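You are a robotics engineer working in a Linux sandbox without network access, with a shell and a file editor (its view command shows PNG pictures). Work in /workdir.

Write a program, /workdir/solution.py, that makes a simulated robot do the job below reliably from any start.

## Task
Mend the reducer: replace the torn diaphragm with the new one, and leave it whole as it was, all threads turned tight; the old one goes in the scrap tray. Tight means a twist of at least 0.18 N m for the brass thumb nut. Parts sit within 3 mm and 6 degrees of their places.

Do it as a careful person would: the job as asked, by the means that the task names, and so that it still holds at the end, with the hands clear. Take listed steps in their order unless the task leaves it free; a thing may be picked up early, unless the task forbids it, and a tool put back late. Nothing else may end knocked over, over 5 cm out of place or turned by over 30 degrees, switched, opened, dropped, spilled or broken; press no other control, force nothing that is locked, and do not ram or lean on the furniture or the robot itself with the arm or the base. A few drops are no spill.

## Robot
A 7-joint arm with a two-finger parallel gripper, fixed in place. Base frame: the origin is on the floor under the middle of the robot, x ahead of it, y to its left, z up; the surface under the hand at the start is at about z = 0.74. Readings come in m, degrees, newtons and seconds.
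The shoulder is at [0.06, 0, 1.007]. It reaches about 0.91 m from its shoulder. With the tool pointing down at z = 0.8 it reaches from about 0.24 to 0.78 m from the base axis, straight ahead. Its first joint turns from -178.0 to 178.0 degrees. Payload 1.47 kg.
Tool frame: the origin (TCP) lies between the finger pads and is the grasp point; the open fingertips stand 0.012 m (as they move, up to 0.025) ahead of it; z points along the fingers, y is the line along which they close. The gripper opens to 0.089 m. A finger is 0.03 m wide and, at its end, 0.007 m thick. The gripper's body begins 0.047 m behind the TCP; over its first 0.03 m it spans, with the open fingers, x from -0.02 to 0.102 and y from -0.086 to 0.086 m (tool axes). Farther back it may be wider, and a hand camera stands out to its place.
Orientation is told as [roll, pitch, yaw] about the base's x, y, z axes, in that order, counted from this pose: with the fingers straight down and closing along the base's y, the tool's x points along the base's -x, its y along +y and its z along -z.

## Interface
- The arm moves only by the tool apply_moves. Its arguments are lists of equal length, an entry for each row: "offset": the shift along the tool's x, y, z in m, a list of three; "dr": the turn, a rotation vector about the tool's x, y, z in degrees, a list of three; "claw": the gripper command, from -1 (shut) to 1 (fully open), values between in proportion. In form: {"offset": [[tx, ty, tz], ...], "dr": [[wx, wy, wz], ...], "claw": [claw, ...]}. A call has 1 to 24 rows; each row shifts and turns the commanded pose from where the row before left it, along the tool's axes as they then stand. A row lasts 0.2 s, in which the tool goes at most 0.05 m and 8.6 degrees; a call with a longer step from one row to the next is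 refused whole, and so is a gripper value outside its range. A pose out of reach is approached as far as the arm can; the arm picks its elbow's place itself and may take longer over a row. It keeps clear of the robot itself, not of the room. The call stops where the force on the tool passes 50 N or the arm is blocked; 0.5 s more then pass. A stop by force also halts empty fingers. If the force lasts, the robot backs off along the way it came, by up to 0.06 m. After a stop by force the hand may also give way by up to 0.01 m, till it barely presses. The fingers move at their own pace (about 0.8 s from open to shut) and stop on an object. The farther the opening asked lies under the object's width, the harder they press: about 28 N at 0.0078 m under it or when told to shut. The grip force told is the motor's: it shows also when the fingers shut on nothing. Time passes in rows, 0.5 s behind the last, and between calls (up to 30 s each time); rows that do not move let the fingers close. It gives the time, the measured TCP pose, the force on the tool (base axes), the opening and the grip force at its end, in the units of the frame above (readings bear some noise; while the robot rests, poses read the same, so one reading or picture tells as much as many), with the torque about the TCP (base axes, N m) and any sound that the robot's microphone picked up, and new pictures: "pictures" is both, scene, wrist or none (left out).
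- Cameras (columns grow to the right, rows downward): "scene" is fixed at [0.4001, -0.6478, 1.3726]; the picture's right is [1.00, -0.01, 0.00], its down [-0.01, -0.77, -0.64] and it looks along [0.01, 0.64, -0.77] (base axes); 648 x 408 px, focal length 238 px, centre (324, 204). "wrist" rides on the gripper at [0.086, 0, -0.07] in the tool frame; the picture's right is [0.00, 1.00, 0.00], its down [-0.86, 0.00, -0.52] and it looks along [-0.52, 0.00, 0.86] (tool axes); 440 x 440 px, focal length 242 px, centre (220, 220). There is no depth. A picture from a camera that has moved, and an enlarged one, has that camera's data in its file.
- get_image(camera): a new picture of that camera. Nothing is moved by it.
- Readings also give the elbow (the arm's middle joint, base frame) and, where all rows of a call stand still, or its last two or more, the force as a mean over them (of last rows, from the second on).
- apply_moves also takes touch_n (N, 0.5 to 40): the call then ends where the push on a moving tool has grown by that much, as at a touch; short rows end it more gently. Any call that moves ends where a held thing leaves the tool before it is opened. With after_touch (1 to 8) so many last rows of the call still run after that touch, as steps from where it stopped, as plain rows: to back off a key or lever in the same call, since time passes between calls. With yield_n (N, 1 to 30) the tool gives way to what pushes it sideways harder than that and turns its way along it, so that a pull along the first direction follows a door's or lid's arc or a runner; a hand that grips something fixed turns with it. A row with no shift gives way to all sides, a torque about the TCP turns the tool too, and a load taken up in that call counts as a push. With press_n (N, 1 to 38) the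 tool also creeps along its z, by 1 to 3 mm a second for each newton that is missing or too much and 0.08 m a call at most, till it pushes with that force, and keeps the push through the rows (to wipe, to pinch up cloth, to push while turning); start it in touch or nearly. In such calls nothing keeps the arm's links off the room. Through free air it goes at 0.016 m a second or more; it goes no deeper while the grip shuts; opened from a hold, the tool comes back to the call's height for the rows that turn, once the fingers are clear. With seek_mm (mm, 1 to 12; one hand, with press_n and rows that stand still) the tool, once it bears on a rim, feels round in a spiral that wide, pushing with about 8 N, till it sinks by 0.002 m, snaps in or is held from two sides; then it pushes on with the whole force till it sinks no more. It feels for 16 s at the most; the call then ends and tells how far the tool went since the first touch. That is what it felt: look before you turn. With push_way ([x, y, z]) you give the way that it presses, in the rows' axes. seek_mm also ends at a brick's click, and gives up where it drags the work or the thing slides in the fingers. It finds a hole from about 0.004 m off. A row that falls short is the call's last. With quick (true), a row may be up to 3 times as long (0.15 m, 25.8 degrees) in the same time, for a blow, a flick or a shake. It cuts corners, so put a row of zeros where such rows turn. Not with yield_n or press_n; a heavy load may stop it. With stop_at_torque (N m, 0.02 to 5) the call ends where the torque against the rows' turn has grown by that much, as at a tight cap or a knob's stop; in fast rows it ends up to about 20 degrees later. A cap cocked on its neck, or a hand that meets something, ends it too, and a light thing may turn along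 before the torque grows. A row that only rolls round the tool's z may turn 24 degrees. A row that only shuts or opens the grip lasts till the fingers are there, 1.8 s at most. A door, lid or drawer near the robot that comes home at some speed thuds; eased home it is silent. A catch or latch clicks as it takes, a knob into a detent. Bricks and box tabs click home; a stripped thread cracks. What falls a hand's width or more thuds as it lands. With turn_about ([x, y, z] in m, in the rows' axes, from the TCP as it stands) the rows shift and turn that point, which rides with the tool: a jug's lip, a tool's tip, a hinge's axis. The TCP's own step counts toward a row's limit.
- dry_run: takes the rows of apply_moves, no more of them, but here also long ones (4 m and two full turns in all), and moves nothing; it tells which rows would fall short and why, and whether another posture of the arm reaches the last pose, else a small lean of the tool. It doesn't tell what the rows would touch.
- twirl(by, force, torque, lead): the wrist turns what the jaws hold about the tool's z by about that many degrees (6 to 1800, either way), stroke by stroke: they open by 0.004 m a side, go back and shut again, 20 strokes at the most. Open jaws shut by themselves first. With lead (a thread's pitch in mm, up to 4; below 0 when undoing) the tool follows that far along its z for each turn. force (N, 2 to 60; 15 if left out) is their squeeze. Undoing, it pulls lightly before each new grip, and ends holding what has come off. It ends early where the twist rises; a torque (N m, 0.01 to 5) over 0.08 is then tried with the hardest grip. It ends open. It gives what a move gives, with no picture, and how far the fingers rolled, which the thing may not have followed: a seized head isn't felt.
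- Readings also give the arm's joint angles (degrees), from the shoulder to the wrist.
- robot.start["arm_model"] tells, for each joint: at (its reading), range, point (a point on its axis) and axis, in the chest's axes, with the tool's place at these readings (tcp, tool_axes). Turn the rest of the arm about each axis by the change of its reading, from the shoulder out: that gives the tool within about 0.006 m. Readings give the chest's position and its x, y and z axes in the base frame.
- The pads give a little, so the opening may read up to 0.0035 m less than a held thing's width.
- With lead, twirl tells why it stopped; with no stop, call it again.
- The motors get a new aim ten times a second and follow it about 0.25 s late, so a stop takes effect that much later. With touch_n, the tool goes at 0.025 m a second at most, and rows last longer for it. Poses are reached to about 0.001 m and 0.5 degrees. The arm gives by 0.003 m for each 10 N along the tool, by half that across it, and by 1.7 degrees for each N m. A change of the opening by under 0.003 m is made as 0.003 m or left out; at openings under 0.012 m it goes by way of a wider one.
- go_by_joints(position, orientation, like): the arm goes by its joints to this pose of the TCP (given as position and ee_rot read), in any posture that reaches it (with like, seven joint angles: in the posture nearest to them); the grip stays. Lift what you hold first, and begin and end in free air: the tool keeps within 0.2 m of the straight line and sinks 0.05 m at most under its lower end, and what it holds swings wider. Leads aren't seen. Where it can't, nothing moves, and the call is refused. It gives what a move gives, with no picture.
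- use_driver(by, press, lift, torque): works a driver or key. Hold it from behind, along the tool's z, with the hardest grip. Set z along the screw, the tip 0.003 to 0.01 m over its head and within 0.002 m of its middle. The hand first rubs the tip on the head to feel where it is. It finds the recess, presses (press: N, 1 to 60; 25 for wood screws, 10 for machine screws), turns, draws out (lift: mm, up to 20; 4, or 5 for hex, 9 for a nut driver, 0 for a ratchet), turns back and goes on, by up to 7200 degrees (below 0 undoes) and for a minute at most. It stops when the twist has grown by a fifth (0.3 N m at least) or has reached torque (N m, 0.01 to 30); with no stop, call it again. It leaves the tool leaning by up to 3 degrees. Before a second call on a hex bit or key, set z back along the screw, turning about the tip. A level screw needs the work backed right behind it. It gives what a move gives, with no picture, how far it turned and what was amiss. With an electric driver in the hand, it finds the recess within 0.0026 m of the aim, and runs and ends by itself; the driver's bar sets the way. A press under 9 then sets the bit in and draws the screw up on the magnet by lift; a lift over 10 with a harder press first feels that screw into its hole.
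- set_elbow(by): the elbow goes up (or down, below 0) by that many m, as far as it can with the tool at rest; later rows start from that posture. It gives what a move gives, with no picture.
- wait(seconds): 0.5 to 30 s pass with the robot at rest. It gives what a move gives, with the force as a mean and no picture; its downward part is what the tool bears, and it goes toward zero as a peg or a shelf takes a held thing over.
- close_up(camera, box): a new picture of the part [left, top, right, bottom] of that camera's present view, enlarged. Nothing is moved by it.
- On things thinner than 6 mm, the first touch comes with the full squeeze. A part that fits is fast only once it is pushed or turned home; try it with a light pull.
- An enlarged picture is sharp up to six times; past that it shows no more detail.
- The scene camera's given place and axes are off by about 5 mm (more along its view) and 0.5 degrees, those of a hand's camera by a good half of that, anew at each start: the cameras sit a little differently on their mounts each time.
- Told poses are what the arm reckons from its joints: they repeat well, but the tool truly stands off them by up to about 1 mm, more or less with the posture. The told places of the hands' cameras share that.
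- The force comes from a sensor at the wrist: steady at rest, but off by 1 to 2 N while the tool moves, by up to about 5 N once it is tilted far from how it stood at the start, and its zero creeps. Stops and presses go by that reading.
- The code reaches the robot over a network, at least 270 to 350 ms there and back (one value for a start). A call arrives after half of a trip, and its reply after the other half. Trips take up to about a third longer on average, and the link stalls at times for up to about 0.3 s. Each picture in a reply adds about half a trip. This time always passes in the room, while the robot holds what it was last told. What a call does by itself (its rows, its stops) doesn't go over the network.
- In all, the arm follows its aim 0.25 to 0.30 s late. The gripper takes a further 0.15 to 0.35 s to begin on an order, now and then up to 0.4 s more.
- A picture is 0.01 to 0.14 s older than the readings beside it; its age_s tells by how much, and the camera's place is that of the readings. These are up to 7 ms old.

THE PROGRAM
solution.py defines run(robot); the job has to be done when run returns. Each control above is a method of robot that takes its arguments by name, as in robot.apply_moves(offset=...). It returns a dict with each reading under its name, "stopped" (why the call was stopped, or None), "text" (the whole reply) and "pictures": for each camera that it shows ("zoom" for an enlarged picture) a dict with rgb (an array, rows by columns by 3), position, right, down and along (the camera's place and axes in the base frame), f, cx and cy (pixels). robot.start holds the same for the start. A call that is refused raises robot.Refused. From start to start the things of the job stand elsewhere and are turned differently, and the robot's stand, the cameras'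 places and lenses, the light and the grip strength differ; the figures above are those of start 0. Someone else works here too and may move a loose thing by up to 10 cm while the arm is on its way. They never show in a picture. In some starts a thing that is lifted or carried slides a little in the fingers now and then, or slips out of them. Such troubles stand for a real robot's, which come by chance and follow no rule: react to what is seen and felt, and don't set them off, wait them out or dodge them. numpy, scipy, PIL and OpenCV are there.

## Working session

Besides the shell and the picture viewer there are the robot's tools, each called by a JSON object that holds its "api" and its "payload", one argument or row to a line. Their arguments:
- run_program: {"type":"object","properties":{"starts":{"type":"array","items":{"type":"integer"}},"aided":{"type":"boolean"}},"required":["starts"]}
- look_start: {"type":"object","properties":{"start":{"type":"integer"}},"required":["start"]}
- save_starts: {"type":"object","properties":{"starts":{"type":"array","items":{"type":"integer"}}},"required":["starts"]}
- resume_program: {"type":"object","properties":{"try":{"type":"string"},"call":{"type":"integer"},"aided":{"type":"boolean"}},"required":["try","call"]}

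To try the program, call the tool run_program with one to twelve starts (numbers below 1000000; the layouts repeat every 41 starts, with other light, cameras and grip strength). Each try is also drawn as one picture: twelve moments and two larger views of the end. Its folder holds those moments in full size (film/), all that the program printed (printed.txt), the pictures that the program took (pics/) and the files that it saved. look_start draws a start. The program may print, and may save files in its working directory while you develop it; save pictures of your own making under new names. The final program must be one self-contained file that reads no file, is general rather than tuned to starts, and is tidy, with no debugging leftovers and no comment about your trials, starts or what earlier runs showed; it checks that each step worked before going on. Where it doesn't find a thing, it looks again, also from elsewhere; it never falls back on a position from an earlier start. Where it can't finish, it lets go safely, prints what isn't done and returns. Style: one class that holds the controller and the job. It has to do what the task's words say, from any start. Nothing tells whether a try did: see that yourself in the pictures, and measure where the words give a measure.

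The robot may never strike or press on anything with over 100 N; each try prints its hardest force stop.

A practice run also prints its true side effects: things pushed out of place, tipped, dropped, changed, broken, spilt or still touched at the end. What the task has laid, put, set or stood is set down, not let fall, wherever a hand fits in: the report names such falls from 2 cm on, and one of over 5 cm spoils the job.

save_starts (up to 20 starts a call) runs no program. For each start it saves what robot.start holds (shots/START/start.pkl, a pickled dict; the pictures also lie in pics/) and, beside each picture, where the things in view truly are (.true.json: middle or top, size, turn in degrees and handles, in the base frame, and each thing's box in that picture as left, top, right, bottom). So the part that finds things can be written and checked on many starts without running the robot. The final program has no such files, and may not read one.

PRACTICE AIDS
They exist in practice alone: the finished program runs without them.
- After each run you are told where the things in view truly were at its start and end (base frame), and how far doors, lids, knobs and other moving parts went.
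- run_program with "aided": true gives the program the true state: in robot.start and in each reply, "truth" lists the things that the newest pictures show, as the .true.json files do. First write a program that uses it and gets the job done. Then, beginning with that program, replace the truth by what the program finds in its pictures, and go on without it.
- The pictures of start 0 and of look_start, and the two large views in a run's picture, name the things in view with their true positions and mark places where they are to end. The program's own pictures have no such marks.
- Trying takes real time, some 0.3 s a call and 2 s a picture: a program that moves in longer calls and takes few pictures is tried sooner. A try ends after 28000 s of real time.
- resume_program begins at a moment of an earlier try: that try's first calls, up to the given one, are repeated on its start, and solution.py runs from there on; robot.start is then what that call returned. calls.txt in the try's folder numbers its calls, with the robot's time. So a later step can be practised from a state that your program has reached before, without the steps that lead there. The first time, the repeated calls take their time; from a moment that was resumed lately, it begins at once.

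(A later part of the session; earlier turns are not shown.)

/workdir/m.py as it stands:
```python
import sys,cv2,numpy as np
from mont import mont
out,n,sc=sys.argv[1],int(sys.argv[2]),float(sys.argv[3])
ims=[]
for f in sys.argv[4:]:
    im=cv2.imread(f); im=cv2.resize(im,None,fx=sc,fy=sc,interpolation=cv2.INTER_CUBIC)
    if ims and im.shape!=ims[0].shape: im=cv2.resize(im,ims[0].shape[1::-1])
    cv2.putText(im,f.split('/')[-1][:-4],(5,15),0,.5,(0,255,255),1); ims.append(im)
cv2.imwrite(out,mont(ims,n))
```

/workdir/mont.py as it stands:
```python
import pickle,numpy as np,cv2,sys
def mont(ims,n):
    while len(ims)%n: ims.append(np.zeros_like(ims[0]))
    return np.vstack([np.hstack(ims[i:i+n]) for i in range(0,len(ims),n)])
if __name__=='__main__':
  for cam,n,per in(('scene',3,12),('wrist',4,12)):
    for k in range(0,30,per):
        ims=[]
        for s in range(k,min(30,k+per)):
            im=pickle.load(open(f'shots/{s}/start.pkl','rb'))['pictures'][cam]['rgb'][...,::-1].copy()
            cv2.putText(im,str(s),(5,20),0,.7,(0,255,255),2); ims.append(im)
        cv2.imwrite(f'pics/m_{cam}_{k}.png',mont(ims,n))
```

View /workdir/pics/a.png

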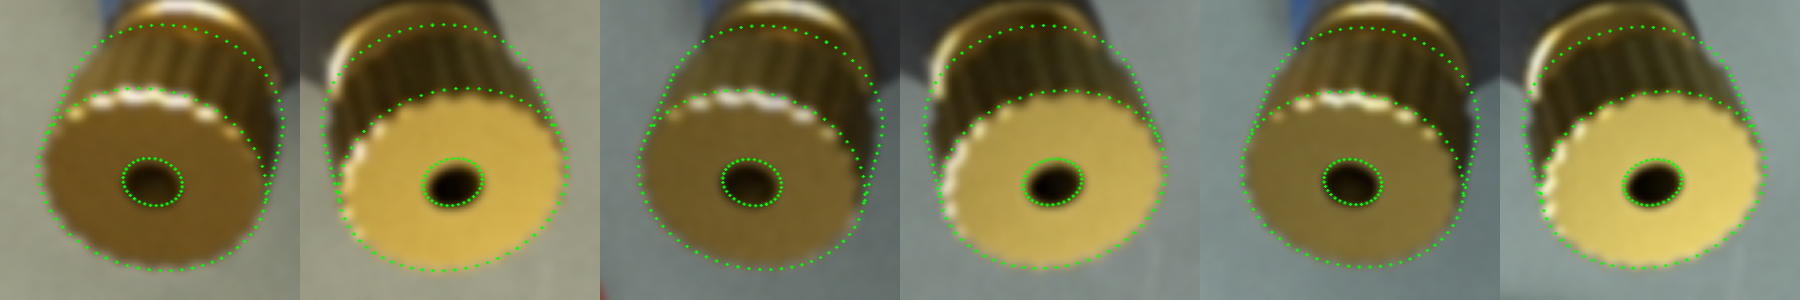

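```bash
cd /workdir && ls && cat src/a_head.py src/c_geom.py src/e_vision.py
```

```text
base.py
e1.py
e2.py
e3.py
e4.py
e5.py
e6.py
e7.py
e8.py
m.py
mont.py
off.py
pics
runs
shots
solution.py
src
start0
t_cal.py
tab.py
"""Replace the torn diaphragm of a gas reducer.

The reducer is a stack on three studs: diaphragm, spring seat, spring, cover and three thumb
nuts. The stack is taken apart onto the bench, the old diaphragm is laid in the scrap tray, and
the stack is built up again on the new one. Every part is located by fitting its outline to
pictures of the wrist camera: before it is gripped, in the hand, and after it is put in place.

Poses are 4 x 4 matrices in the base frame. A part's origin is the middle of its underside.
Lengths are in metres, angles in degrees.
"""
from types import SimpleNamespace as Record

import cv2
import numpy as np
from scipy.optimize import least_squares
from scipy.spatial.transform import Rotation

UP = np.array([0.0, 0.0, 1.0])

# The gripper.
FULL_OPENING = 0.0887
TIP_AHEAD = 0.025
PAD_HALF_WIDTH = 0.015

# The reducer. Heights are counted from the bench.
STUD_CIRCLE = 0.06
STUDS = [(STUD_CIRCLE * np.cos(a), STUD_CIRCLE * np.sin(a)) for a in np.radians([0, 120, 240])]
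FLANGE_HEIGHT = 0.058
STUD_HEIGHT = 0.072
COVER_HEIGHT = 0.060
NUT_HEIGHT = 0.065
REDUCER_HEIGHT = 0.115
PITCH = 0.001

# The parts. Solids are upright cylinders (x, y, radius, bottom, top), bores are the rims of holes
# (x, y, radius, height). The fingers squeeze a band of the given width round the height "band",
# their tips reaching down to "tips".
SHAPES = {
    "nut": Record(
        solids=[(0, 0, 0.0127, 0.012, 0.025), (0, 0, 0.0105, 0.0, 0.003)],
        bores=[(0, 0, 0.0033, 0.025)],
        radius=0.013, height=0.025, width=0.026, band=0.0185, tips=0.008, squeeze=0.026),
    "cover": Record(
        solids=[(0, 0, 0.046, 0.0, 0.005), (0, 0, 0.024, 0.005, 0.043)]
        + [(x, y, 0.0115, 0.0, 0.005) for x, y in STUDS],
        bores=[(x, y, 0.0036, 0.005) for x, y in STUDS],
        radius=0.072, height=0.055, width=0.048, band=0.03, tips=0.017, squeeze=0.048),
    "spring": Record(
        solids=[(0, 0, 0.0138, 0.001, 0.029)],
        bores=[],
        radius=0.014, height=0.03, width=0.028, band=0.018, tips=0.007, squeeze=0.005),
    "seat": Record(
        solids=[(0, 0, 0.0185, 0.0, 0.009), (0, 0, 0.0105, 0.009, 0.015)],
        bores=[(0, 0, 0.0076, 0.015)],
        radius=0.0185, height=0.015, width=0.037, band=0.005, tips=0.0018, squeeze=0.007),
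    "diaphragm": Record(
        solids=[(0, 0, 0.046, 0.0, 0.002), (0, 0, 0.019, 0.002, 0.003), (0, 0, 0.007, 0.003, 0.0215)]
        + [(x, y, 0.0115, 0.0, 0.002) for x, y in STUDS],
        bores=[(x, y, 0.0036, 0.001) for x, y in STUDS],
        radius=0.072, height=0.022, width=0.014, band=0.013, tips=0.0045, squeeze=0.014),
}


class Trouble(Exception):
    """A step of the job could not be done."""


class ReducerJob:
    """The controller and the job."""

    # ---------------------------------------------------------------- geometry

    @staticmethod
    def pose(position=(0, 0, 0), turn=(0, 0, 0)):
        """The pose with this position and rotation vector."""
        result = np.eye(4)
        result[:3, :3] = Rotation.from_rotvec(turn, degrees=True).as_matrix()
        result[:3, 3] = position
        return result

    @staticmethod
    def apply(pose, points):
        return np.asarray(points) @ pose[:3, :3].T + pose[:3, 3]

    @staticmethod
    def bearing(vector):
        return float(np.degrees(np.arctan2(vector[1], vector[0])))

    @staticmethod
    def wrap(angle, period=360.0):
        return (angle + period / 2) % period - period / 2

    @staticmethod
    def tilt(pose):
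        return float(np.degrees(np.arccos(np.clip(pose[2, 2], -1, 1))))

    @staticmethod
    def gap(a, b):
        """The level distance between two points."""
        return float(np.hypot(a[0] - b[0], a[1] - b[1]))

    @staticmethod
    def circle(count):
        angles = np.linspace(0, 2 * np.pi, count, endpoint=False)
        return np.column_stack([np.cos(angles), np.sin(angles), np.zeros(count)])

    def raised(self, pose, height):
        return self.pose(UP * height) @ pose

    # ---------------------------------------------------------------- pictures

    def make_view(self, picture, on_hand=True):
        """A picture with its camera, corrected for the camera's true seat and colour cast."""
        axes = np.array([picture["right"], picture["down"], picture["along"]], float)
        view = Record(
            rgb=cv2.GaussianBlur(np.asarray(picture["rgb"], np.float32), (0, 0), 0.9),
            told=(np.array(picture["position"], float), axes), f=picture["f"],
            centre=np.array([picture["cx"], picture["cy"]]),
            tool=self.tool.copy() if on_hand else None, opening=self.opening)
        self.seat_camera(view, self.mount if on_hand else np.zeros(6))
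        if on_hand:
            view.rgb *= self.white_balance
        return view

    @staticmethod
    def seat_camera(view, mount):
        eye, axes = view.told
        view.eye = eye + axes.T @ mount[:3]
        view.axes = Rotation.from_rotvec(mount[3:]).as_matrix() @ axes

    def look(self, point=None, radius=0.0):
        """A wrist picture: the whole view, or enlarged to this radius round a point."""
        if point is not None:
            camera = self.tool @ self.camera_in_tool
            lens = Record(told=(camera[:3, 3], camera[:3, :3].T), f=self.lens.f, centre=self.lens.centre)
            self.seat_camera(lens, self.mount)
            size = self.lens.size
            half = max(size / 12, radius * lens.f / max(0.03, (point - lens.eye) @ lens.axes[2]))
            if half < 0.45 * size:
                half = int(half)
                x, y = (int(c) for c in np.clip(self.project(lens, point), half, size - half))
                reply = self.robot.close_up(camera="wrist", box=[x - half, y - half, x + half, y + half])
                return self.make_view(reply["pictures"]["zoom"])
        return self.make_view(self.robot.get_image(camera="wrist")["pictures"]["wrist"])

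    @staticmethod
    def project(view, points):
        seen = (np.asarray(points) - view.eye) @ view.axes.T
        return view.centre + view.f * seen[..., :2] / np.maximum(seen[..., 2:], 1e-3)

    @staticmethod
    def sample(image, pixels):
        """Image values at a two-dimensional array of pixel positions."""
        pixels = np.asarray(pixels, np.float32)
        return cv2.remap(image, pixels[..., 0], pixels[..., 1], cv2.INTER_LINEAR,
                         borderMode=cv2.BORDER_REPLICATE)

    def in_sight(self, view, points):
        """Which points are inside the picture and not hidden by the gripper."""
        pixels = self.project(view, points)
        seen = np.all((pixels > 2) & (pixels < np.array(view.rgb.shape[1::-1]) - 3), axis=-1)
        if view.tool is None:
            return seen
        to_tool = np.linalg.inv(view.tool)
        eye = self.apply(to_tool, view.eye)
        rays = self.apply(to_tool, points) - eye + 1e-9
        inner = view.opening / 2 + 0.0004
        tip = np.interp(view.opening, [0.03, 0.045, 0.06, FULL_OPENING], [0.025, 0.024, 0.0215, 0.0125])
        boxes = [((-0.05, -0.2, -0.2), (0.042, 0.2, -0.058))]
        for side in (-1, 1):
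            boxes += [((-0.016, side * inner, tip - 0.06), (0.016, side * (inner + 0.008), tip + 0.001)),
                      ((-0.016, side * inner, tip - 0.06), (0.016, side * (inner + 0.014), tip - 0.015)),
                      ((-0.016, side * inner, tip - 0.075), (0.016, side * (inner + 0.024), tip - 0.042)),
                      ((-0.02, side * inner, -0.1), (0.02, side * 0.09, tip - 0.064))]
        for corner, opposite in boxes:
            a, b = (np.array(corner) - eye) / rays, (np.array(opposite) - eye) / rays
            enter, leave = np.minimum(a, b).max(axis=-1), np.maximum(a, b).min(axis=-1)
            seen &= ~((enter < leave) & (enter < 1) & (leave > 0))
        return seen

    @staticmethod
    def tint(rgb, colour, bench=1.0):
        """How well each pixel has this colour, from 0 to 1; bench is the bench's brightness."""
        r, g, b = np.moveaxis(rgb + 6, -1, 0)
        warm, yellow = (r - g) / (r + g), (g - b) / (g + b)
        light = rgb.mean(axis=-1) / bench

        def ramp(value, low, high):
            return np.clip((value - low) / (high - low), 0, 1)

        grey = ramp(np.hypot(warm, yellow), 0.2, 0.12)
        return {
            "brass": lambda: ramp(yellow, 0.1, 0.24) * ramp(warm, -0.02, 0.02) * ramp(warm - yellow, 0.05, -0.05),
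            "red": lambda: ramp(warm, 0.2, 0.36) * ramp(yellow, 0.3, 0.2),
            "brown": lambda: ramp(warm, 0.06, 0.12) * ramp(warm, 0.36, 0.3) * ramp(yellow, 0.2, 0.12),
            "blue": lambda: ramp((b - r) / (b + r), 0.12, 0.24),
            "white": lambda: grey * ramp(light, 1.2, 1.4),
            "black": lambda: grey * ramp(light, 0.85, 0.7),
        }[colour]().astype(np.float32)

    def plan_view(self, view, centre, half, cell):
        """The picture laid out on the level plane through centre: points, colours, what is seen."""
        steps = np.arange(-round(half / cell), round(half / cell) + 1) * cell
        x, y = np.meshgrid(steps, steps)
        points = np.stack([x, y, np.zeros_like(x)], axis=-1) + centre
        return points, self.sample(view.rgb, self.project(view, points)), self.in_sight(view, points)

    @staticmethod
    def ring_mean(values, seen, inner, outer):
        """The mean of the seen values in a ring (radii in cells) round each cell."""
        steps = np.arange(-int(outer), int(outer) + 1)
        distance = np.hypot(*np.meshgrid(steps, steps))
        ring = ((distance >= inner) & (distance <= outer)).astype(np.float32)
        total, count = (cv2.filter2D(np.float32(layer), -1, ring, borderType=cv2.BORDER_CONSTANT)
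                        for layer in (values * seen, seen))
        return total / np.maximum(count, 0.6 * ring.sum())

    @staticmethod
    def peaks(score, points, least, spacing, count):
        """The best places of a score map, kept apart by spacing, as (score, point)."""
        score, found = score.copy(), []
        while len(found) < count and score.max() > least:
            best = np.unravel_index(score.argmax(), score.shape)
            found.append((float(score[best]), points[best]))
            score[np.linalg.norm(points - points[best], axis=-1) < spacing] = -np.inf
        return found

    # ---------------------------------------------------------------- outline fitting

    def outline(self, shape, pose, view, silhouette=False):
        """The visible edge points of a shape and their tangents, in the shape's own frame."""
        eye = self.apply(np.linalg.inv(pose), view.eye)
        points, tangents = [], []

        def add_rim(x, y, radius, height, facing):
            outward = self.circle(int(np.clip(radius * 5000, 32, 110)))
            rim = (x, y, height) + radius * outward
            keep = facing * np.sum((eye - rim) * outward, axis=1) >= 0
            if radius > 0.03 or x or y:
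                for stud in np.array(STUDS) / STUD_CIRCLE:
                    along, across = rim[:, :2] @ stud, rim[:, :2] @ (-stud[1], stud[0])
                    keep &= ~((along > 0.04) & (along < 0.055) & (abs(across) < 0.0105))
            points.append(rim[keep])
            tangents.append(np.cross(UP, outward[keep]))

        for x, y, radius, bottom, top in shape.solids:
            for height, end_seen in ((top, eye[2] > top), (bottom, eye[2] < bottom)):
                only_outer = silhouette or top - bottom < 0.0025
                add_rim(x, y, radius, height, (-1 if only_outer else 0) if end_seen else 1)
            distance = np.hypot(eye[0] - x, eye[1] - y)
            if top - bottom > 0.008 and distance > 1.2 * radius:
                heights = np.arange(bottom + 0.001, top, 0.0015)
                for side in (-1, 1):
                    angle = np.arctan2(eye[1] - y, eye[0] - x) + side * np.arccos(radius / distance)
                    foot = (x + radius * np.cos(angle), y + radius * np.sin(angle), 0)
                    points.append(foot + np.outer(heights, UP))
                    tangents.append(np.tile(UP, (len(heights), 1)))
        for x, y, radius, height in shape.bores:
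            add_rim(x, y, radius, height if eye[2] > height else 0.0, 0)
        points, tangents = np.concatenate(points), np.concatenate(tangents)
        keep = self.in_sight(view, self.apply(pose, points)) & ~self.hidden(shape, points, eye)
        return points[keep], tangents[keep]

    @staticmethod
    def hidden(shape, points, eye, margin=-0.0003):
        """Which points the shape's solids, grown by margin, hide from the eye (shape's frame)."""
        rays = eye - points + 1e-9
        covered = np.zeros(points.shape[:-1], bool)
        for x, y, radius, bottom, top in shape.solids:
            a = (bottom - margin - points[..., 2]) / rays[..., 2]
            b = (top + margin - points[..., 2]) / rays[..., 2]
            enter, leave = np.maximum(np.minimum(a, b), 0), np.maximum(a, b)
            offset, level = points[..., :2] - (x, y), rays[..., :2]
            nearest = np.clip(-np.sum(offset * level, axis=-1) / np.sum(level ** 2, axis=-1), enter, leave)
            miss = np.linalg.norm(offset + nearest[..., None] * level, axis=-1)
            covered |= (leave > enter) & (miss < radius + margin)
        return covered

    def edge_image(self, view, part):
        """The image in which a part's edges are sought. A spring counts as one solid patch."""
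        if part.kind != "spring":
            return np.sqrt(view.rgb + 4) * 22
        scale = view.f / np.linalg.norm(part.pose[:3, 3] - view.eye)
        size = 2 * int(0.003 * scale) + 1
        patch = cv2.morphologyEx(self.tint(view.rgb, part.colour), cv2.MORPH_CLOSE,
                                 cv2.getStructuringElement(cv2.MORPH_ELLIPSE, (size, size)))
        return np.dstack([cv2.GaussianBlur(patch, (0, 0), 1.2) * 80] * 3)

    def edge_pixels(self, view, pose, points, tangents):
        """Where edge points fall in the picture, and the edges' normals there."""
        pixels = self.project(view, self.apply(pose, points))
        along = self.project(view, self.apply(pose, points + 1e-4 * tangents)) - pixels
        along /= np.linalg.norm(along, axis=1, keepdims=True) + 1e-12
        return pixels, along[:, ::-1] * (1, -1)

    def match(self, view, image, part, guesses, reach, level):
        """Slide each guessed outline over the picture; the best matches as (score, pose).

        A match keeps its height if level is set, and otherwise its distance from the camera.
        """
        scale = view.f / ((guesses[0][:3, 3] - view.eye) @ view.axes[2])
        stride = max(1.0, 0.0005 * scale)
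        smooth = cv2.GaussianBlur(image, (0, 0), 0.7 * stride)
        dx, dy = (cv2.Sobel(smooth, cv2.CV_32F, *order) / 8 for order in ((1, 0), (0, 1)))
        xx, yy, xy = (dx * dx).sum(axis=2), (dy * dy).sum(axis=2), (dx * dy).sum(axis=2)
        field = np.dstack([xx - yy, 2 * xy]) / (xx + yy + np.float32(30 / stride))[..., None]
        steps = np.arange(-round(reach * scale / stride), round(reach * scale / stride) + 1) * stride
        shifts = np.stack(np.meshgrid(steps, steps), axis=-1).reshape(-1, 2)
        found = []
        for guess in guesses:
            points, tangents = self.outline(part.shape, guess, view, part.kind == "spring")
            if len(points) < 25:
                continue
            pixels, normals = self.edge_pixels(view, guess, points[::2], tangents[::2])
            doubled = np.column_stack([normals[:, 0] ** 2 - normals[:, 1] ** 2, 2 * normals.prod(axis=1)])
            values = self.sample(field, np.float32(shifts)[:, None] + np.float32(pixels))
            scores = values.reshape(len(shifts), -1) @ np.float32(doubled).ravel() / len(pixels)
            middle = self.apply(guess, points.mean(axis=0))
            pixel = self.project(view, middle) + shifts[scores.argmax()]
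            ray = view.axes.T @ np.append((pixel - view.centre) / view.f, 1)
            kept = UP if level else view.axes[2]
            moved = view.eye + ray * ((middle - view.eye) @ kept) / (ray @ kept)
            found.append((float(scores.max()), self.pose(moved - middle) @ guess))
        return sorted(found, key=lambda entry: -entry[0])

    def nearest_edges(self, image, pixels, normals, span):
        """For each point, the distance along its normal to the best edge, and that edge's weight."""
        steps = np.arange(-np.ceil(span) - 1, np.ceil(span) + 1.1, 0.5)
        across = normals[:, ::-1] * (1, -1)
        profile = sum(self.sample(image, (pixels + side * across)[:, None] + steps[:, None] * normals[:, None])
                      for side in (-1.5, 0, 1.5)) / 3
        slope = np.linalg.norm(profile[:, 2:] - profile[:, :-2], axis=2)
        left, middle, right = slope[:, :-2], slope[:, 1:-1], slope[:, 2:]
        merit = np.sqrt(middle) * (middle >= left) * (middle > right) * np.exp(-(steps[2:-2] / span) ** 2)
        best = (np.arange(len(pixels)), merit.argmax(axis=1))
        bend = np.minimum(left[best] - 2 * middle[best] + right[best], -1e-6)
        distance = steps[2:-2][best[1]] + np.clip(0.25 * (left[best] - right[best]) / bend, -0.5, 0.5)
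        return distance, np.clip((middle[best] - 1.5) / 4, 0, 1) * (merit[best] > 0)

    def refine(self, view, image, part, start, frame, slack):
        """Fit a part's pose to the edges near start; returns it with the share of edges found.

        slack tells how far the pose may shift along and turn about the axes of frame.
        """
        scale = view.f / ((start[:3, 3] - view.eye) @ view.axes[2])
        pivot = self.apply(start, UP * part.shape.band)
        slack, change = np.array(slack, float), np.zeros(6)

        def moved(by):
            by = by * slack
            return self.pose(pivot + frame @ by[:3], frame @ by[3:]) @ self.pose(-pivot) @ start

        share = 0.0
        for span in (0.0016, 0.0012, 0.0009, 0.0006, 0.0005, 0.0005):
            span = max(1.5, span * scale)
            points, tangents = self.outline(part.shape, moved(change), view, part.kind == "spring")
            if len(points) < 25:
                return start, 0.0
            pixels, normals = self.edge_pixels(view, moved(change), points, tangents)
            distance, weight = self.nearest_edges(image, pixels, normals, span)
            slopes = np.column_stack([
                np.sum((self.project(view, self.apply(moved(change + 0.01 * unit), points)) - pixels) * normals,
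                       axis=1) / 0.01 for unit in np.eye(6)])
            step = np.zeros(6)
            for _ in range(4):
                trust = weight / (1 + ((distance - slopes @ step) / (0.4 * span)) ** 2) / (0.0008 * scale) ** 2
                step = np.linalg.solve((slopes.T * trust) @ slopes + np.eye(6), (slopes.T * trust) @ distance - change)
            change += step
            share = float(np.mean(weight * (abs(distance - slopes @ step) < max(0.8, 0.0004 * scale))))
        return moved(change), share

    def fit(self, view, part, guesses, reach, slack, frame=None):
        """The pose near one of the guesses that suits the picture best, and its share of edges."""
        image = self.edge_image(view, part)
        starts = self.match(view, image, part, guesses, reach, level=frame is None)[:3]
        fits = [self.refine(view, image, part, start, np.eye(3) if frame is None else frame, slack)
                for _, start in starts]
        return max(fits, key=lambda entry: entry[1], default=(guesses[0], 0.0))
```

```bash
cd /workdir && cat base.py off.py t_cal.py e8.py
```

```text
import numpy as np, cv2, pickle, json
from scipy.spatial.transform import Rotation as Rot
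R0=np.diag([-1.,1.,-1.])
def Rz(a): return Rot.from_euler('z',a,degrees=True).as_matrix()
def down(yaw,pitch=0): return Rz(yaw)@Rot.from_euler('y',pitch,degrees=True).as_matrix()@R0
class B:
    def __init__(s,robot):
        s.r=robot; s.n=0; s.claw=1.; s.upd(robot.start); s.sync()
        s.claw=1. if s.last['grip_force']<3 and s.last['width']>.085 else (-1. if s.last['grip_force']>3 else s.cl(s.last['width']))
    def cl(s,w): return float(np.clip(w/.0887*2-1,-1,1))
    def upd(s,o):
        s.last=o
        if 'position' in o:
            s.p=np.array(o['position']); s.R=Rot.from_euler('xyz',o['ee_rot'],degrees=True).as_matrix()@R0
        return o
    def sync(s): s.cp=s.p.copy(); s.cR=s.R.copy()
    def show(s,tag=''):
        o=s.last; print(tag,'t',o['t'],'p',o['position'],'rot',o['ee_rot'],'F',o['ft_force'],'M',o['moment'],'w',o['width'],'g',o['grip_force'],'stop',(o['stopped'] or '')[:70], {k:v for k,v in o.items() if not k.startswith(('joints allow','stopped in')) and k not in('mean force','t','position','ee_rot','ft_force','moment','width','grip_force','joint angles','stopped','text','pictures','truth','elbow','chest position','chest axes','arm_model')})
    def rows(s,p,R,step=.03,turn=7):
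        p0,Ra=s.p,s.R
        rv=Rot.from_matrix(Ra.T@R).as_rotvec(degrees=True)
        n=max(1,int(np.ceil(max(np.linalg.norm(p-p0)/step,np.linalg.norm(rv)/turn))))
        off=[];dr=[]
        for i in range(n):
            Ri=Ra@Rot.from_rotvec(rv*i/n,degrees=True).as_matrix()
            off.append((Ri.T@(p-p0)/n).tolist()); dr.append((rv/n).tolist())
        return off,dr
    def go(s,p=None,R=None,step=.03,turn=7,w=None,**k):
        p=s.p if p is None else np.array(p,float); R=s.R if R is None else R
        if w is not None: s.claw=s.cl(w)
        for _ in range(10):
            off,dr=s.rows(p,R,step,turn)
            o=s.upd(s.r.apply_moves(offset=off[:24],dr=dr[:24],claw=[s.claw]*len(off[:24]),**k))
            if len(off)<=24 or o['stopped']: break
        s.show('go %s'%np.round(p,4))
        return o
    def grip(s,w,n=1):
        s.claw=s.cl(w)
        s.upd(s.r.apply_moves(offset=[[0,0,0]]*n,dr=[[0,0,0]]*n,claw=[s.claw]*n)); s.show('grip')
    def keep(s,o,name):
        for c,p in o['pictures'].items():
            cv2.imwrite(f'{name}.png',p['rgb'][...,::-1]); 
            pickle.dump(dict(pic=p,truth=o.get('truth'),p=s.p,R=s.R),open(f'{name}.pkl','wb'))
        return o
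    def pic(s,name,cam='wrist'): return s.keep(s.r.get_image(camera=cam),name)
    def zoom(s,name,box,cam='wrist'): return s.keep(s.r.close_up(camera=cam,box=[int(b) for b in box]),name)
    def view(s,tgt,R,dist):
        cam=np.array([.086,0,-.07]); al=np.array([-.516,0,.8566])
        return s.go(np.array(tgt)-R@(cam+al*dist),R)
def proj(p,X):
    d=np.array(X)-p['position']; z=d@p['along']
    return np.stack([p['cx']+p['f']*(d@p['right'])/z,p['cy']+p['f']*(d@p['down'])/z],-1)

def tr(o,*names):
    print('   T',[(t['name'][-9:],t['centre'],t['yaw'],t['tilt'],t['foot_top_z']) for t in o.get('truth') or [] if any(n in t['name'] for n in names)])
import numpy as np,cv2,pickle,json,glob
src=''.join(open(f).read() for f in sorted(glob.glob('/workdir/src/[a-y]_*.py')))
exec(src)
def blank():
    J=ReducerJob.__new__(ReducerJob); J.mount=np.zeros(6); J.white_balance=np.ones(3,np.float32); J.opening=.0887; J.tool=np.eye(4); return J
def load(J,f,opening=.0887):
    d=pickle.load(open(f,'rb')); T=np.eye(4); T[:3,:3]=d['R']; T[:3,3]=d['p']; J.tool=T; J.opening=d.get('w',opening)
    return J.make_view(d['pic']),d.get('truth')
def mk(kind,colour='brass',pose=None): return Record(kind=kind,shape=SHAPES[kind],colour=colour,pose=pose,name=kind)
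def draw(J,v,part,pose,sc=2,txt=''):
    im=cv2.resize(np.clip(v.rgb,0,255).astype(np.uint8)[...,::-1].copy(),None,fx=sc,fy=sc,interpolation=cv2.INTER_CUBIC)
    p,t=J.outline(part.shape,pose,v,part.kind=='spring')
    for q in J.project(v,J.apply(pose,p)): cv2.circle(im,tuple(np.round(((q+.5)*sc-.5)*8).astype(int)),8,(0,255,0),-1,cv2.LINE_AA,3)
    cv2.putText(im,txt,(4,16),0,.55,(0,255,255),1,cv2.LINE_AA)
    return im
from mont import mont
np.set_printoptions(precision=4,suppress=True,linewidth=150)
from off import *
ims=[]
for s in (0,8,15,5,27,3):
    J=blank(); obs=[]
    for k in range(8):
        v,tr=load(J,f'runs/011_start{s}/cal{k}.pkl'); v.centre=v.centre-.5; v.f0=v.f
        t=[t for t in tr if t['name']=='reducer cover'][0]; a=t['yaw']+90
        nuts=[t['centre'] for t in tr if 'thumb' in t['name']]
        if k==0: base=J.pose([*np.mean(nuts,0)[:2],.74],UP*a)
        for i,(x,y) in enumerate(STUDS):
            g=base@J.pose([x,y,NUT_HEIGHT]); part=mk('nut',pose=g)
            part.shape=Record(**{**vars(part.shape),'solids':[(0,0,.0127,.012,.025)]})
            p,sh=J.fit(v,part,[g],.012,[.003,.003,.002,.01,.01,.01])
            obs.append((v,i,J.project(v,J.apply(p,UP*.025)),sh))
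            if k in(0,3) and i==1 and s in(0,3,27):
                im=draw(J,v,part,p,4); c=(obs[-1][2]*4).astype(int); ims.append(im[c[1]-180:c[1]+120,c[0]-150:c[0]+150])
    for fs,ks in((1e-6,1e-6),(.03,1e-6),(1e-6,.2),(.03,.2)):
      def res(x):
        B=J.pose(x[6:9])@base@J.pose(turn=UP*x[9]); r=[]
        for v,i,px,sh in obs:
            J.seat_camera(v,x[:6]); X=J.apply(B,[*STUDS[i],.09])
            q=(J.project(v,X)-v.centre)/v.f; q=q*(1+x[10]+x[11]*(q@q))*v.f+v.centre
            r+=list((q-px)*((X-v.eye)@v.axes[2])/v.f/.0003)
        return np.r_[r,x[:3]/.004,x[3:6]/.006,x[10]/fs,x[11]/ks]
      o=least_squares(res,np.zeros(12),x_scale=[.001]*9+[.1,fs,ks]); r=o.fun[:-8].reshape(-1,3,2)*.3
      print(s,'mount',(o.x[:3]*1000).round(1),np.degrees(o.x[3:6]).round(2),'base',(o.x[6:9]*1000).round(1),o.x[9:].round(3),'rms %.2f within %.2f'%(r.std(),(r-r.mean(1,keepdims=True)).std()),'share %.2f'%min(o_[3] for o_ in obs))
cv2.imwrite('pics/a.png',mont(ims,6))
def run(robot):
    import sys
    b=B(robot); f=open('log.txt','w'); so=sys.stdout; sys.stdout=f
    c=np.array([.66,0,.83]); az=0
    b.upd(robot.go_by_joints(position=[.48,0,1.08],orientation=[0,0,180],like=[az,0,0,100,0,80,0]))
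    b.go([.63,.052,.89],down(180),w=.04); b.go([.63,.052,.837],down(180),step=.005); b.grip(0)
    def turn(a,n,**k):
        o=b.upd(robot.apply_moves(offset=[[0,0,0]]*n,dr=[[0,0,a/n]]*n,claw=[-1]*n,**k))
        w=robot.apply_moves(offset=[[0,0,0]]*3,dr=[[0,0,0]]*3,claw=[-1]*3,pictures='wrist')
        print('S',a,n,k,o['ee_rot'][2],o['moment'][2],w['moment'][2],w['mean force'],o['width'],[t['yaw'] for t in w['truth'] if 'nut' in t['name'] and t['centre'][1]>.03],(o['stopped'] or '')[:90],[l for l in o['text'].split('\n') if 'sound' in l or 'heard' in l])
    for i in range(6): turn(-2,1)
    for i in range(3): turn(-10,2)
    turn(-48,4)
    turn(60,4)
    for i in range(14): turn(4,2)
    turn(-116,8)
    turn(160,8,stop_at_torque=.1)
    turn(-100,8)
    turn(120,24,stop_at_torque=.2)
    turn(40,8);turn(40,2)
    f.close(); sys.stdout=so
```

View /workdir/start0/pics/000_scene.png

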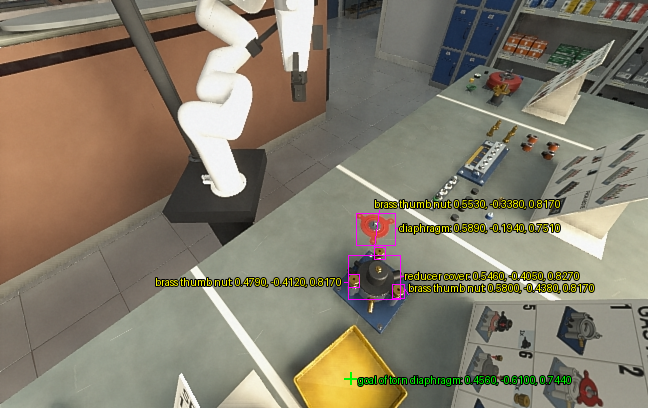

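```bash
cd /workdir && ls runs runs/011_start0 runs/007_start2 runs/009_start2 runs/010_start2 | head -150; cat e7.py; python3 m.py pics/a.png 4 1 runs/011_start{0,8,15,5,27,3}/v0.png runs/011_start{0,8,15,5,27,3}/v1.png
```

```text
runs:
002_start1
004_start2
005_start2
006_start2
007_start2
008_start2
009_start2
010_start2
011_start0
011_start15
011_start27
011_start3
011_start5
011_start8
012_start2

runs/007_start2:
c0.pkl
c0.png
c0z.pkl
c0z.png
c1.pkl
c1.png
c2.pkl
c2.png
calls.txt
film
film.png
i1.pkl
i1.png
i1z.pkl
i1z.png
i2.pkl
i2.png
i2z.pkl
i2z.png
i2zz.pkl
i2zz.png
n1a.pkl
n1a.png
n1az.pkl
n1az.png
n1b.pkl
n1b.png
n2a.pkl
n2a.png
n2az.pkl
n2az.png
n2b.pkl
n2b.png
n3a.pkl
n3a.png
n3az.pkl
n3az.png
n3b.pkl
n3b.png
pics
printed.txt
solution.py

runs/009_start2:
calls.txt
film
film.png
i1.pkl
i1.png
i1z.pkl
i1z.png
j1.pkl
j1.png
j1z.pkl
j1z.png
j2z.pkl
j2z.png
k1.pkl
k1.png
k1z.pkl
k1z.png
l1.pkl
l1.png
l1z.pkl
l1z.png
l2z.pkl
l2z.png
l2zz.pkl
l2zz.png
pics
printed.txt
s0.pkl
s0.png
s1.pkl
s1.png
s1z.pkl
s1z.png
s2.pkl
s2.png
s2z.pkl
s2z.png
solution.py
t0.pkl
t0.png
t1.pkl
t1.png
t1z.pkl
t1z.png
t2.pkl
t2.png
t2z.pkl
t2z.png
u0.pkl
u0.png
u1.pkl
u1.png
u2.pkl
u2.png
u3.pkl
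u3.png

runs/010_start2:
a0.pkl
a0.png
a1.pkl
a1.png
a1z.pkl
a1z.png
a2.pkl
a2.png
a2z.pkl
a2z.png
b1z.pkl
b1z.png
b2z.pkl
b2z.png
c1z.pkl
c1z.png
c2z.pkl
c2z.png
calls.txt
d0.pkl
d0.png
d1.pkl
d1.png
d1z.pkl
d1z.png
d2z.pkl
d2z.png
e1z.pkl
e1z.png
film
def run(robot):
    b=B(robot)
    t=[t for t in robot.start['truth'] if t['name']=='reducer cover'][0]
    a=t['yaw']+90; u=Rz(a)[:,0]; c=np.array([*t['centre'][:2],.83])-.0128*u
    az=np.degrees(np.arctan2(c[1],c[0]-.06))
    p=np.array([.06,0,1.08])+Rz(az)[:,0]*.42
    try:
        o=b.upd(robot.go_by_joints(position=p.tolist(),orientation=[0,0,(az+360)%360-180],like=[az,0,0,100,0,80,0])); print(o['text'])
    except robot.Refused as e: print('REF',e); return
    b.pic('v0')
    b.view(c-[0,0,.09],down(az+180,25),.4); b.pic('v1'); print(b.last['joint angles'])
    k=0
    for yaw,pitch,dist in[(180,0,.2),(180,25,.2),(120,10,.2),(60,0,.2),(150,0,.25),(240,10,.2),(300,0,.2),(180,0,.17)]:
        b.view(c,down(a+yaw,pitch),dist); print(b.last['joint angles'],b.last["joints allow a turn about the tool's z of"]); h=22/dist
        b.zoom('cal%d'%k,[220-h,220-h,220+h,220+h]); k+=1
    b.go(c+[0,0,.07],down(a+180))
    for d in [(.0005,0,0)]*3+[(-.0005,0,0)]*3+[(0,.0005,0)]*3+[(0,-.0005,0)]*3+[(0,0,.0005)]*2+[(0,0,-.0005)]*2+[(0,0,0)]*2+[(0,.0002,0),(0,-.0002,0),(.0002,0,0),(-.0002,0,0)]:
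        p0=b.p.copy(); b.upd(robot.apply_moves(offset=[list(d)],dr=[[0,0,0]],claw=[1])); print('D',np.array(d)*1000,(b.R.T@(b.p-p0)*1000).round(1),b.last['ee_rot'])
    print(robot.dry_run(offset=[[.3,0,0]],dr=[[0,0,0]],claw=[1]))
    print(robot.dry_run(offset=[[0,0,0]],dr=[[0,0,10]],claw=[1]))
```

View /workdir/pics/a.png

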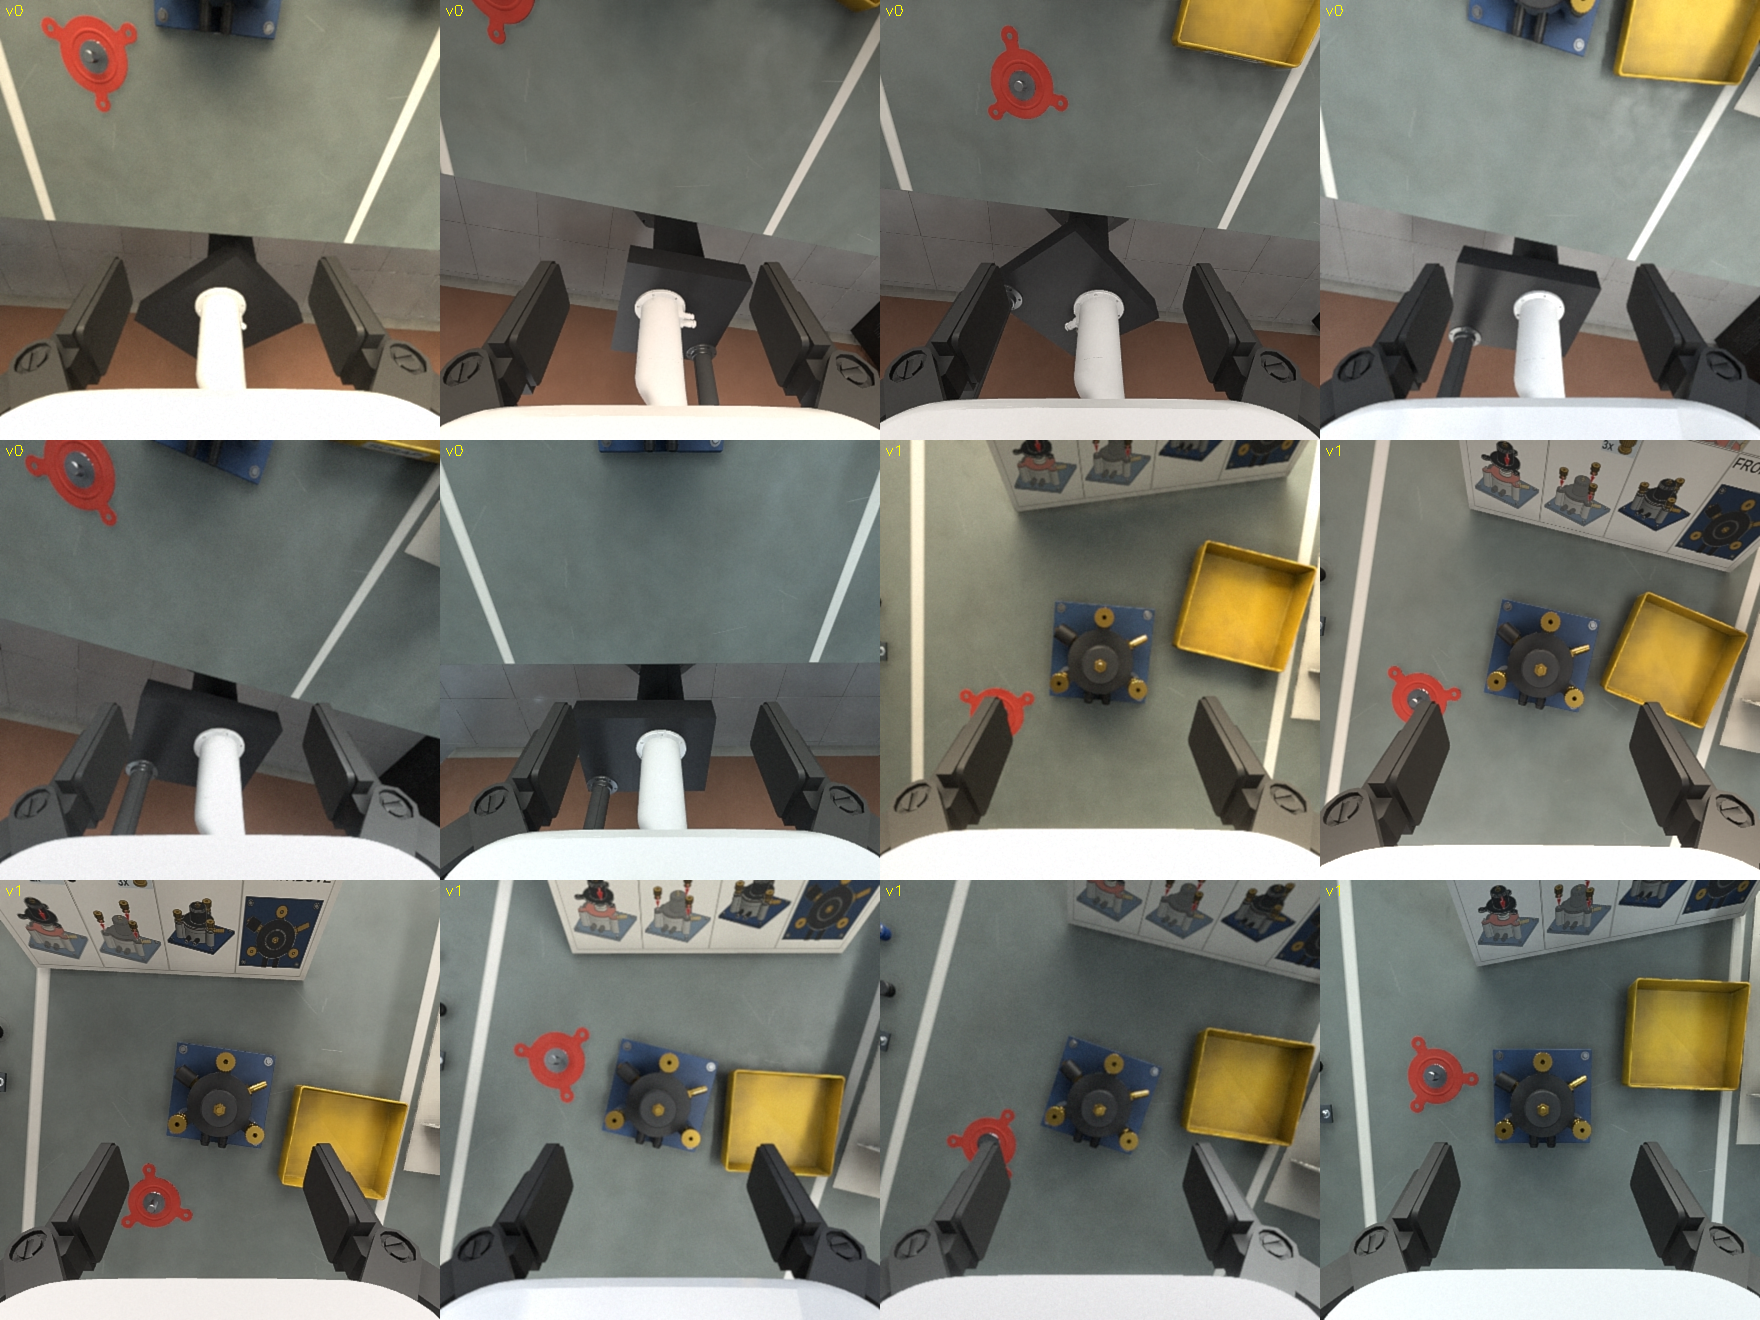

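```bash
cd /workdir && python3 m.py pics/a.png 5 0.8 runs/007_start2/{c0z,c1,n1az,n1b}.png runs/009_start2/{i1z,j1z,k1z,l1z,l2zz,s1z,s2z,t1z,t2z,u1}.png runs/010_start2/{a1z,a2z,b1z,c1z,d1z,e1z}.png
```

```text
(no output)
```

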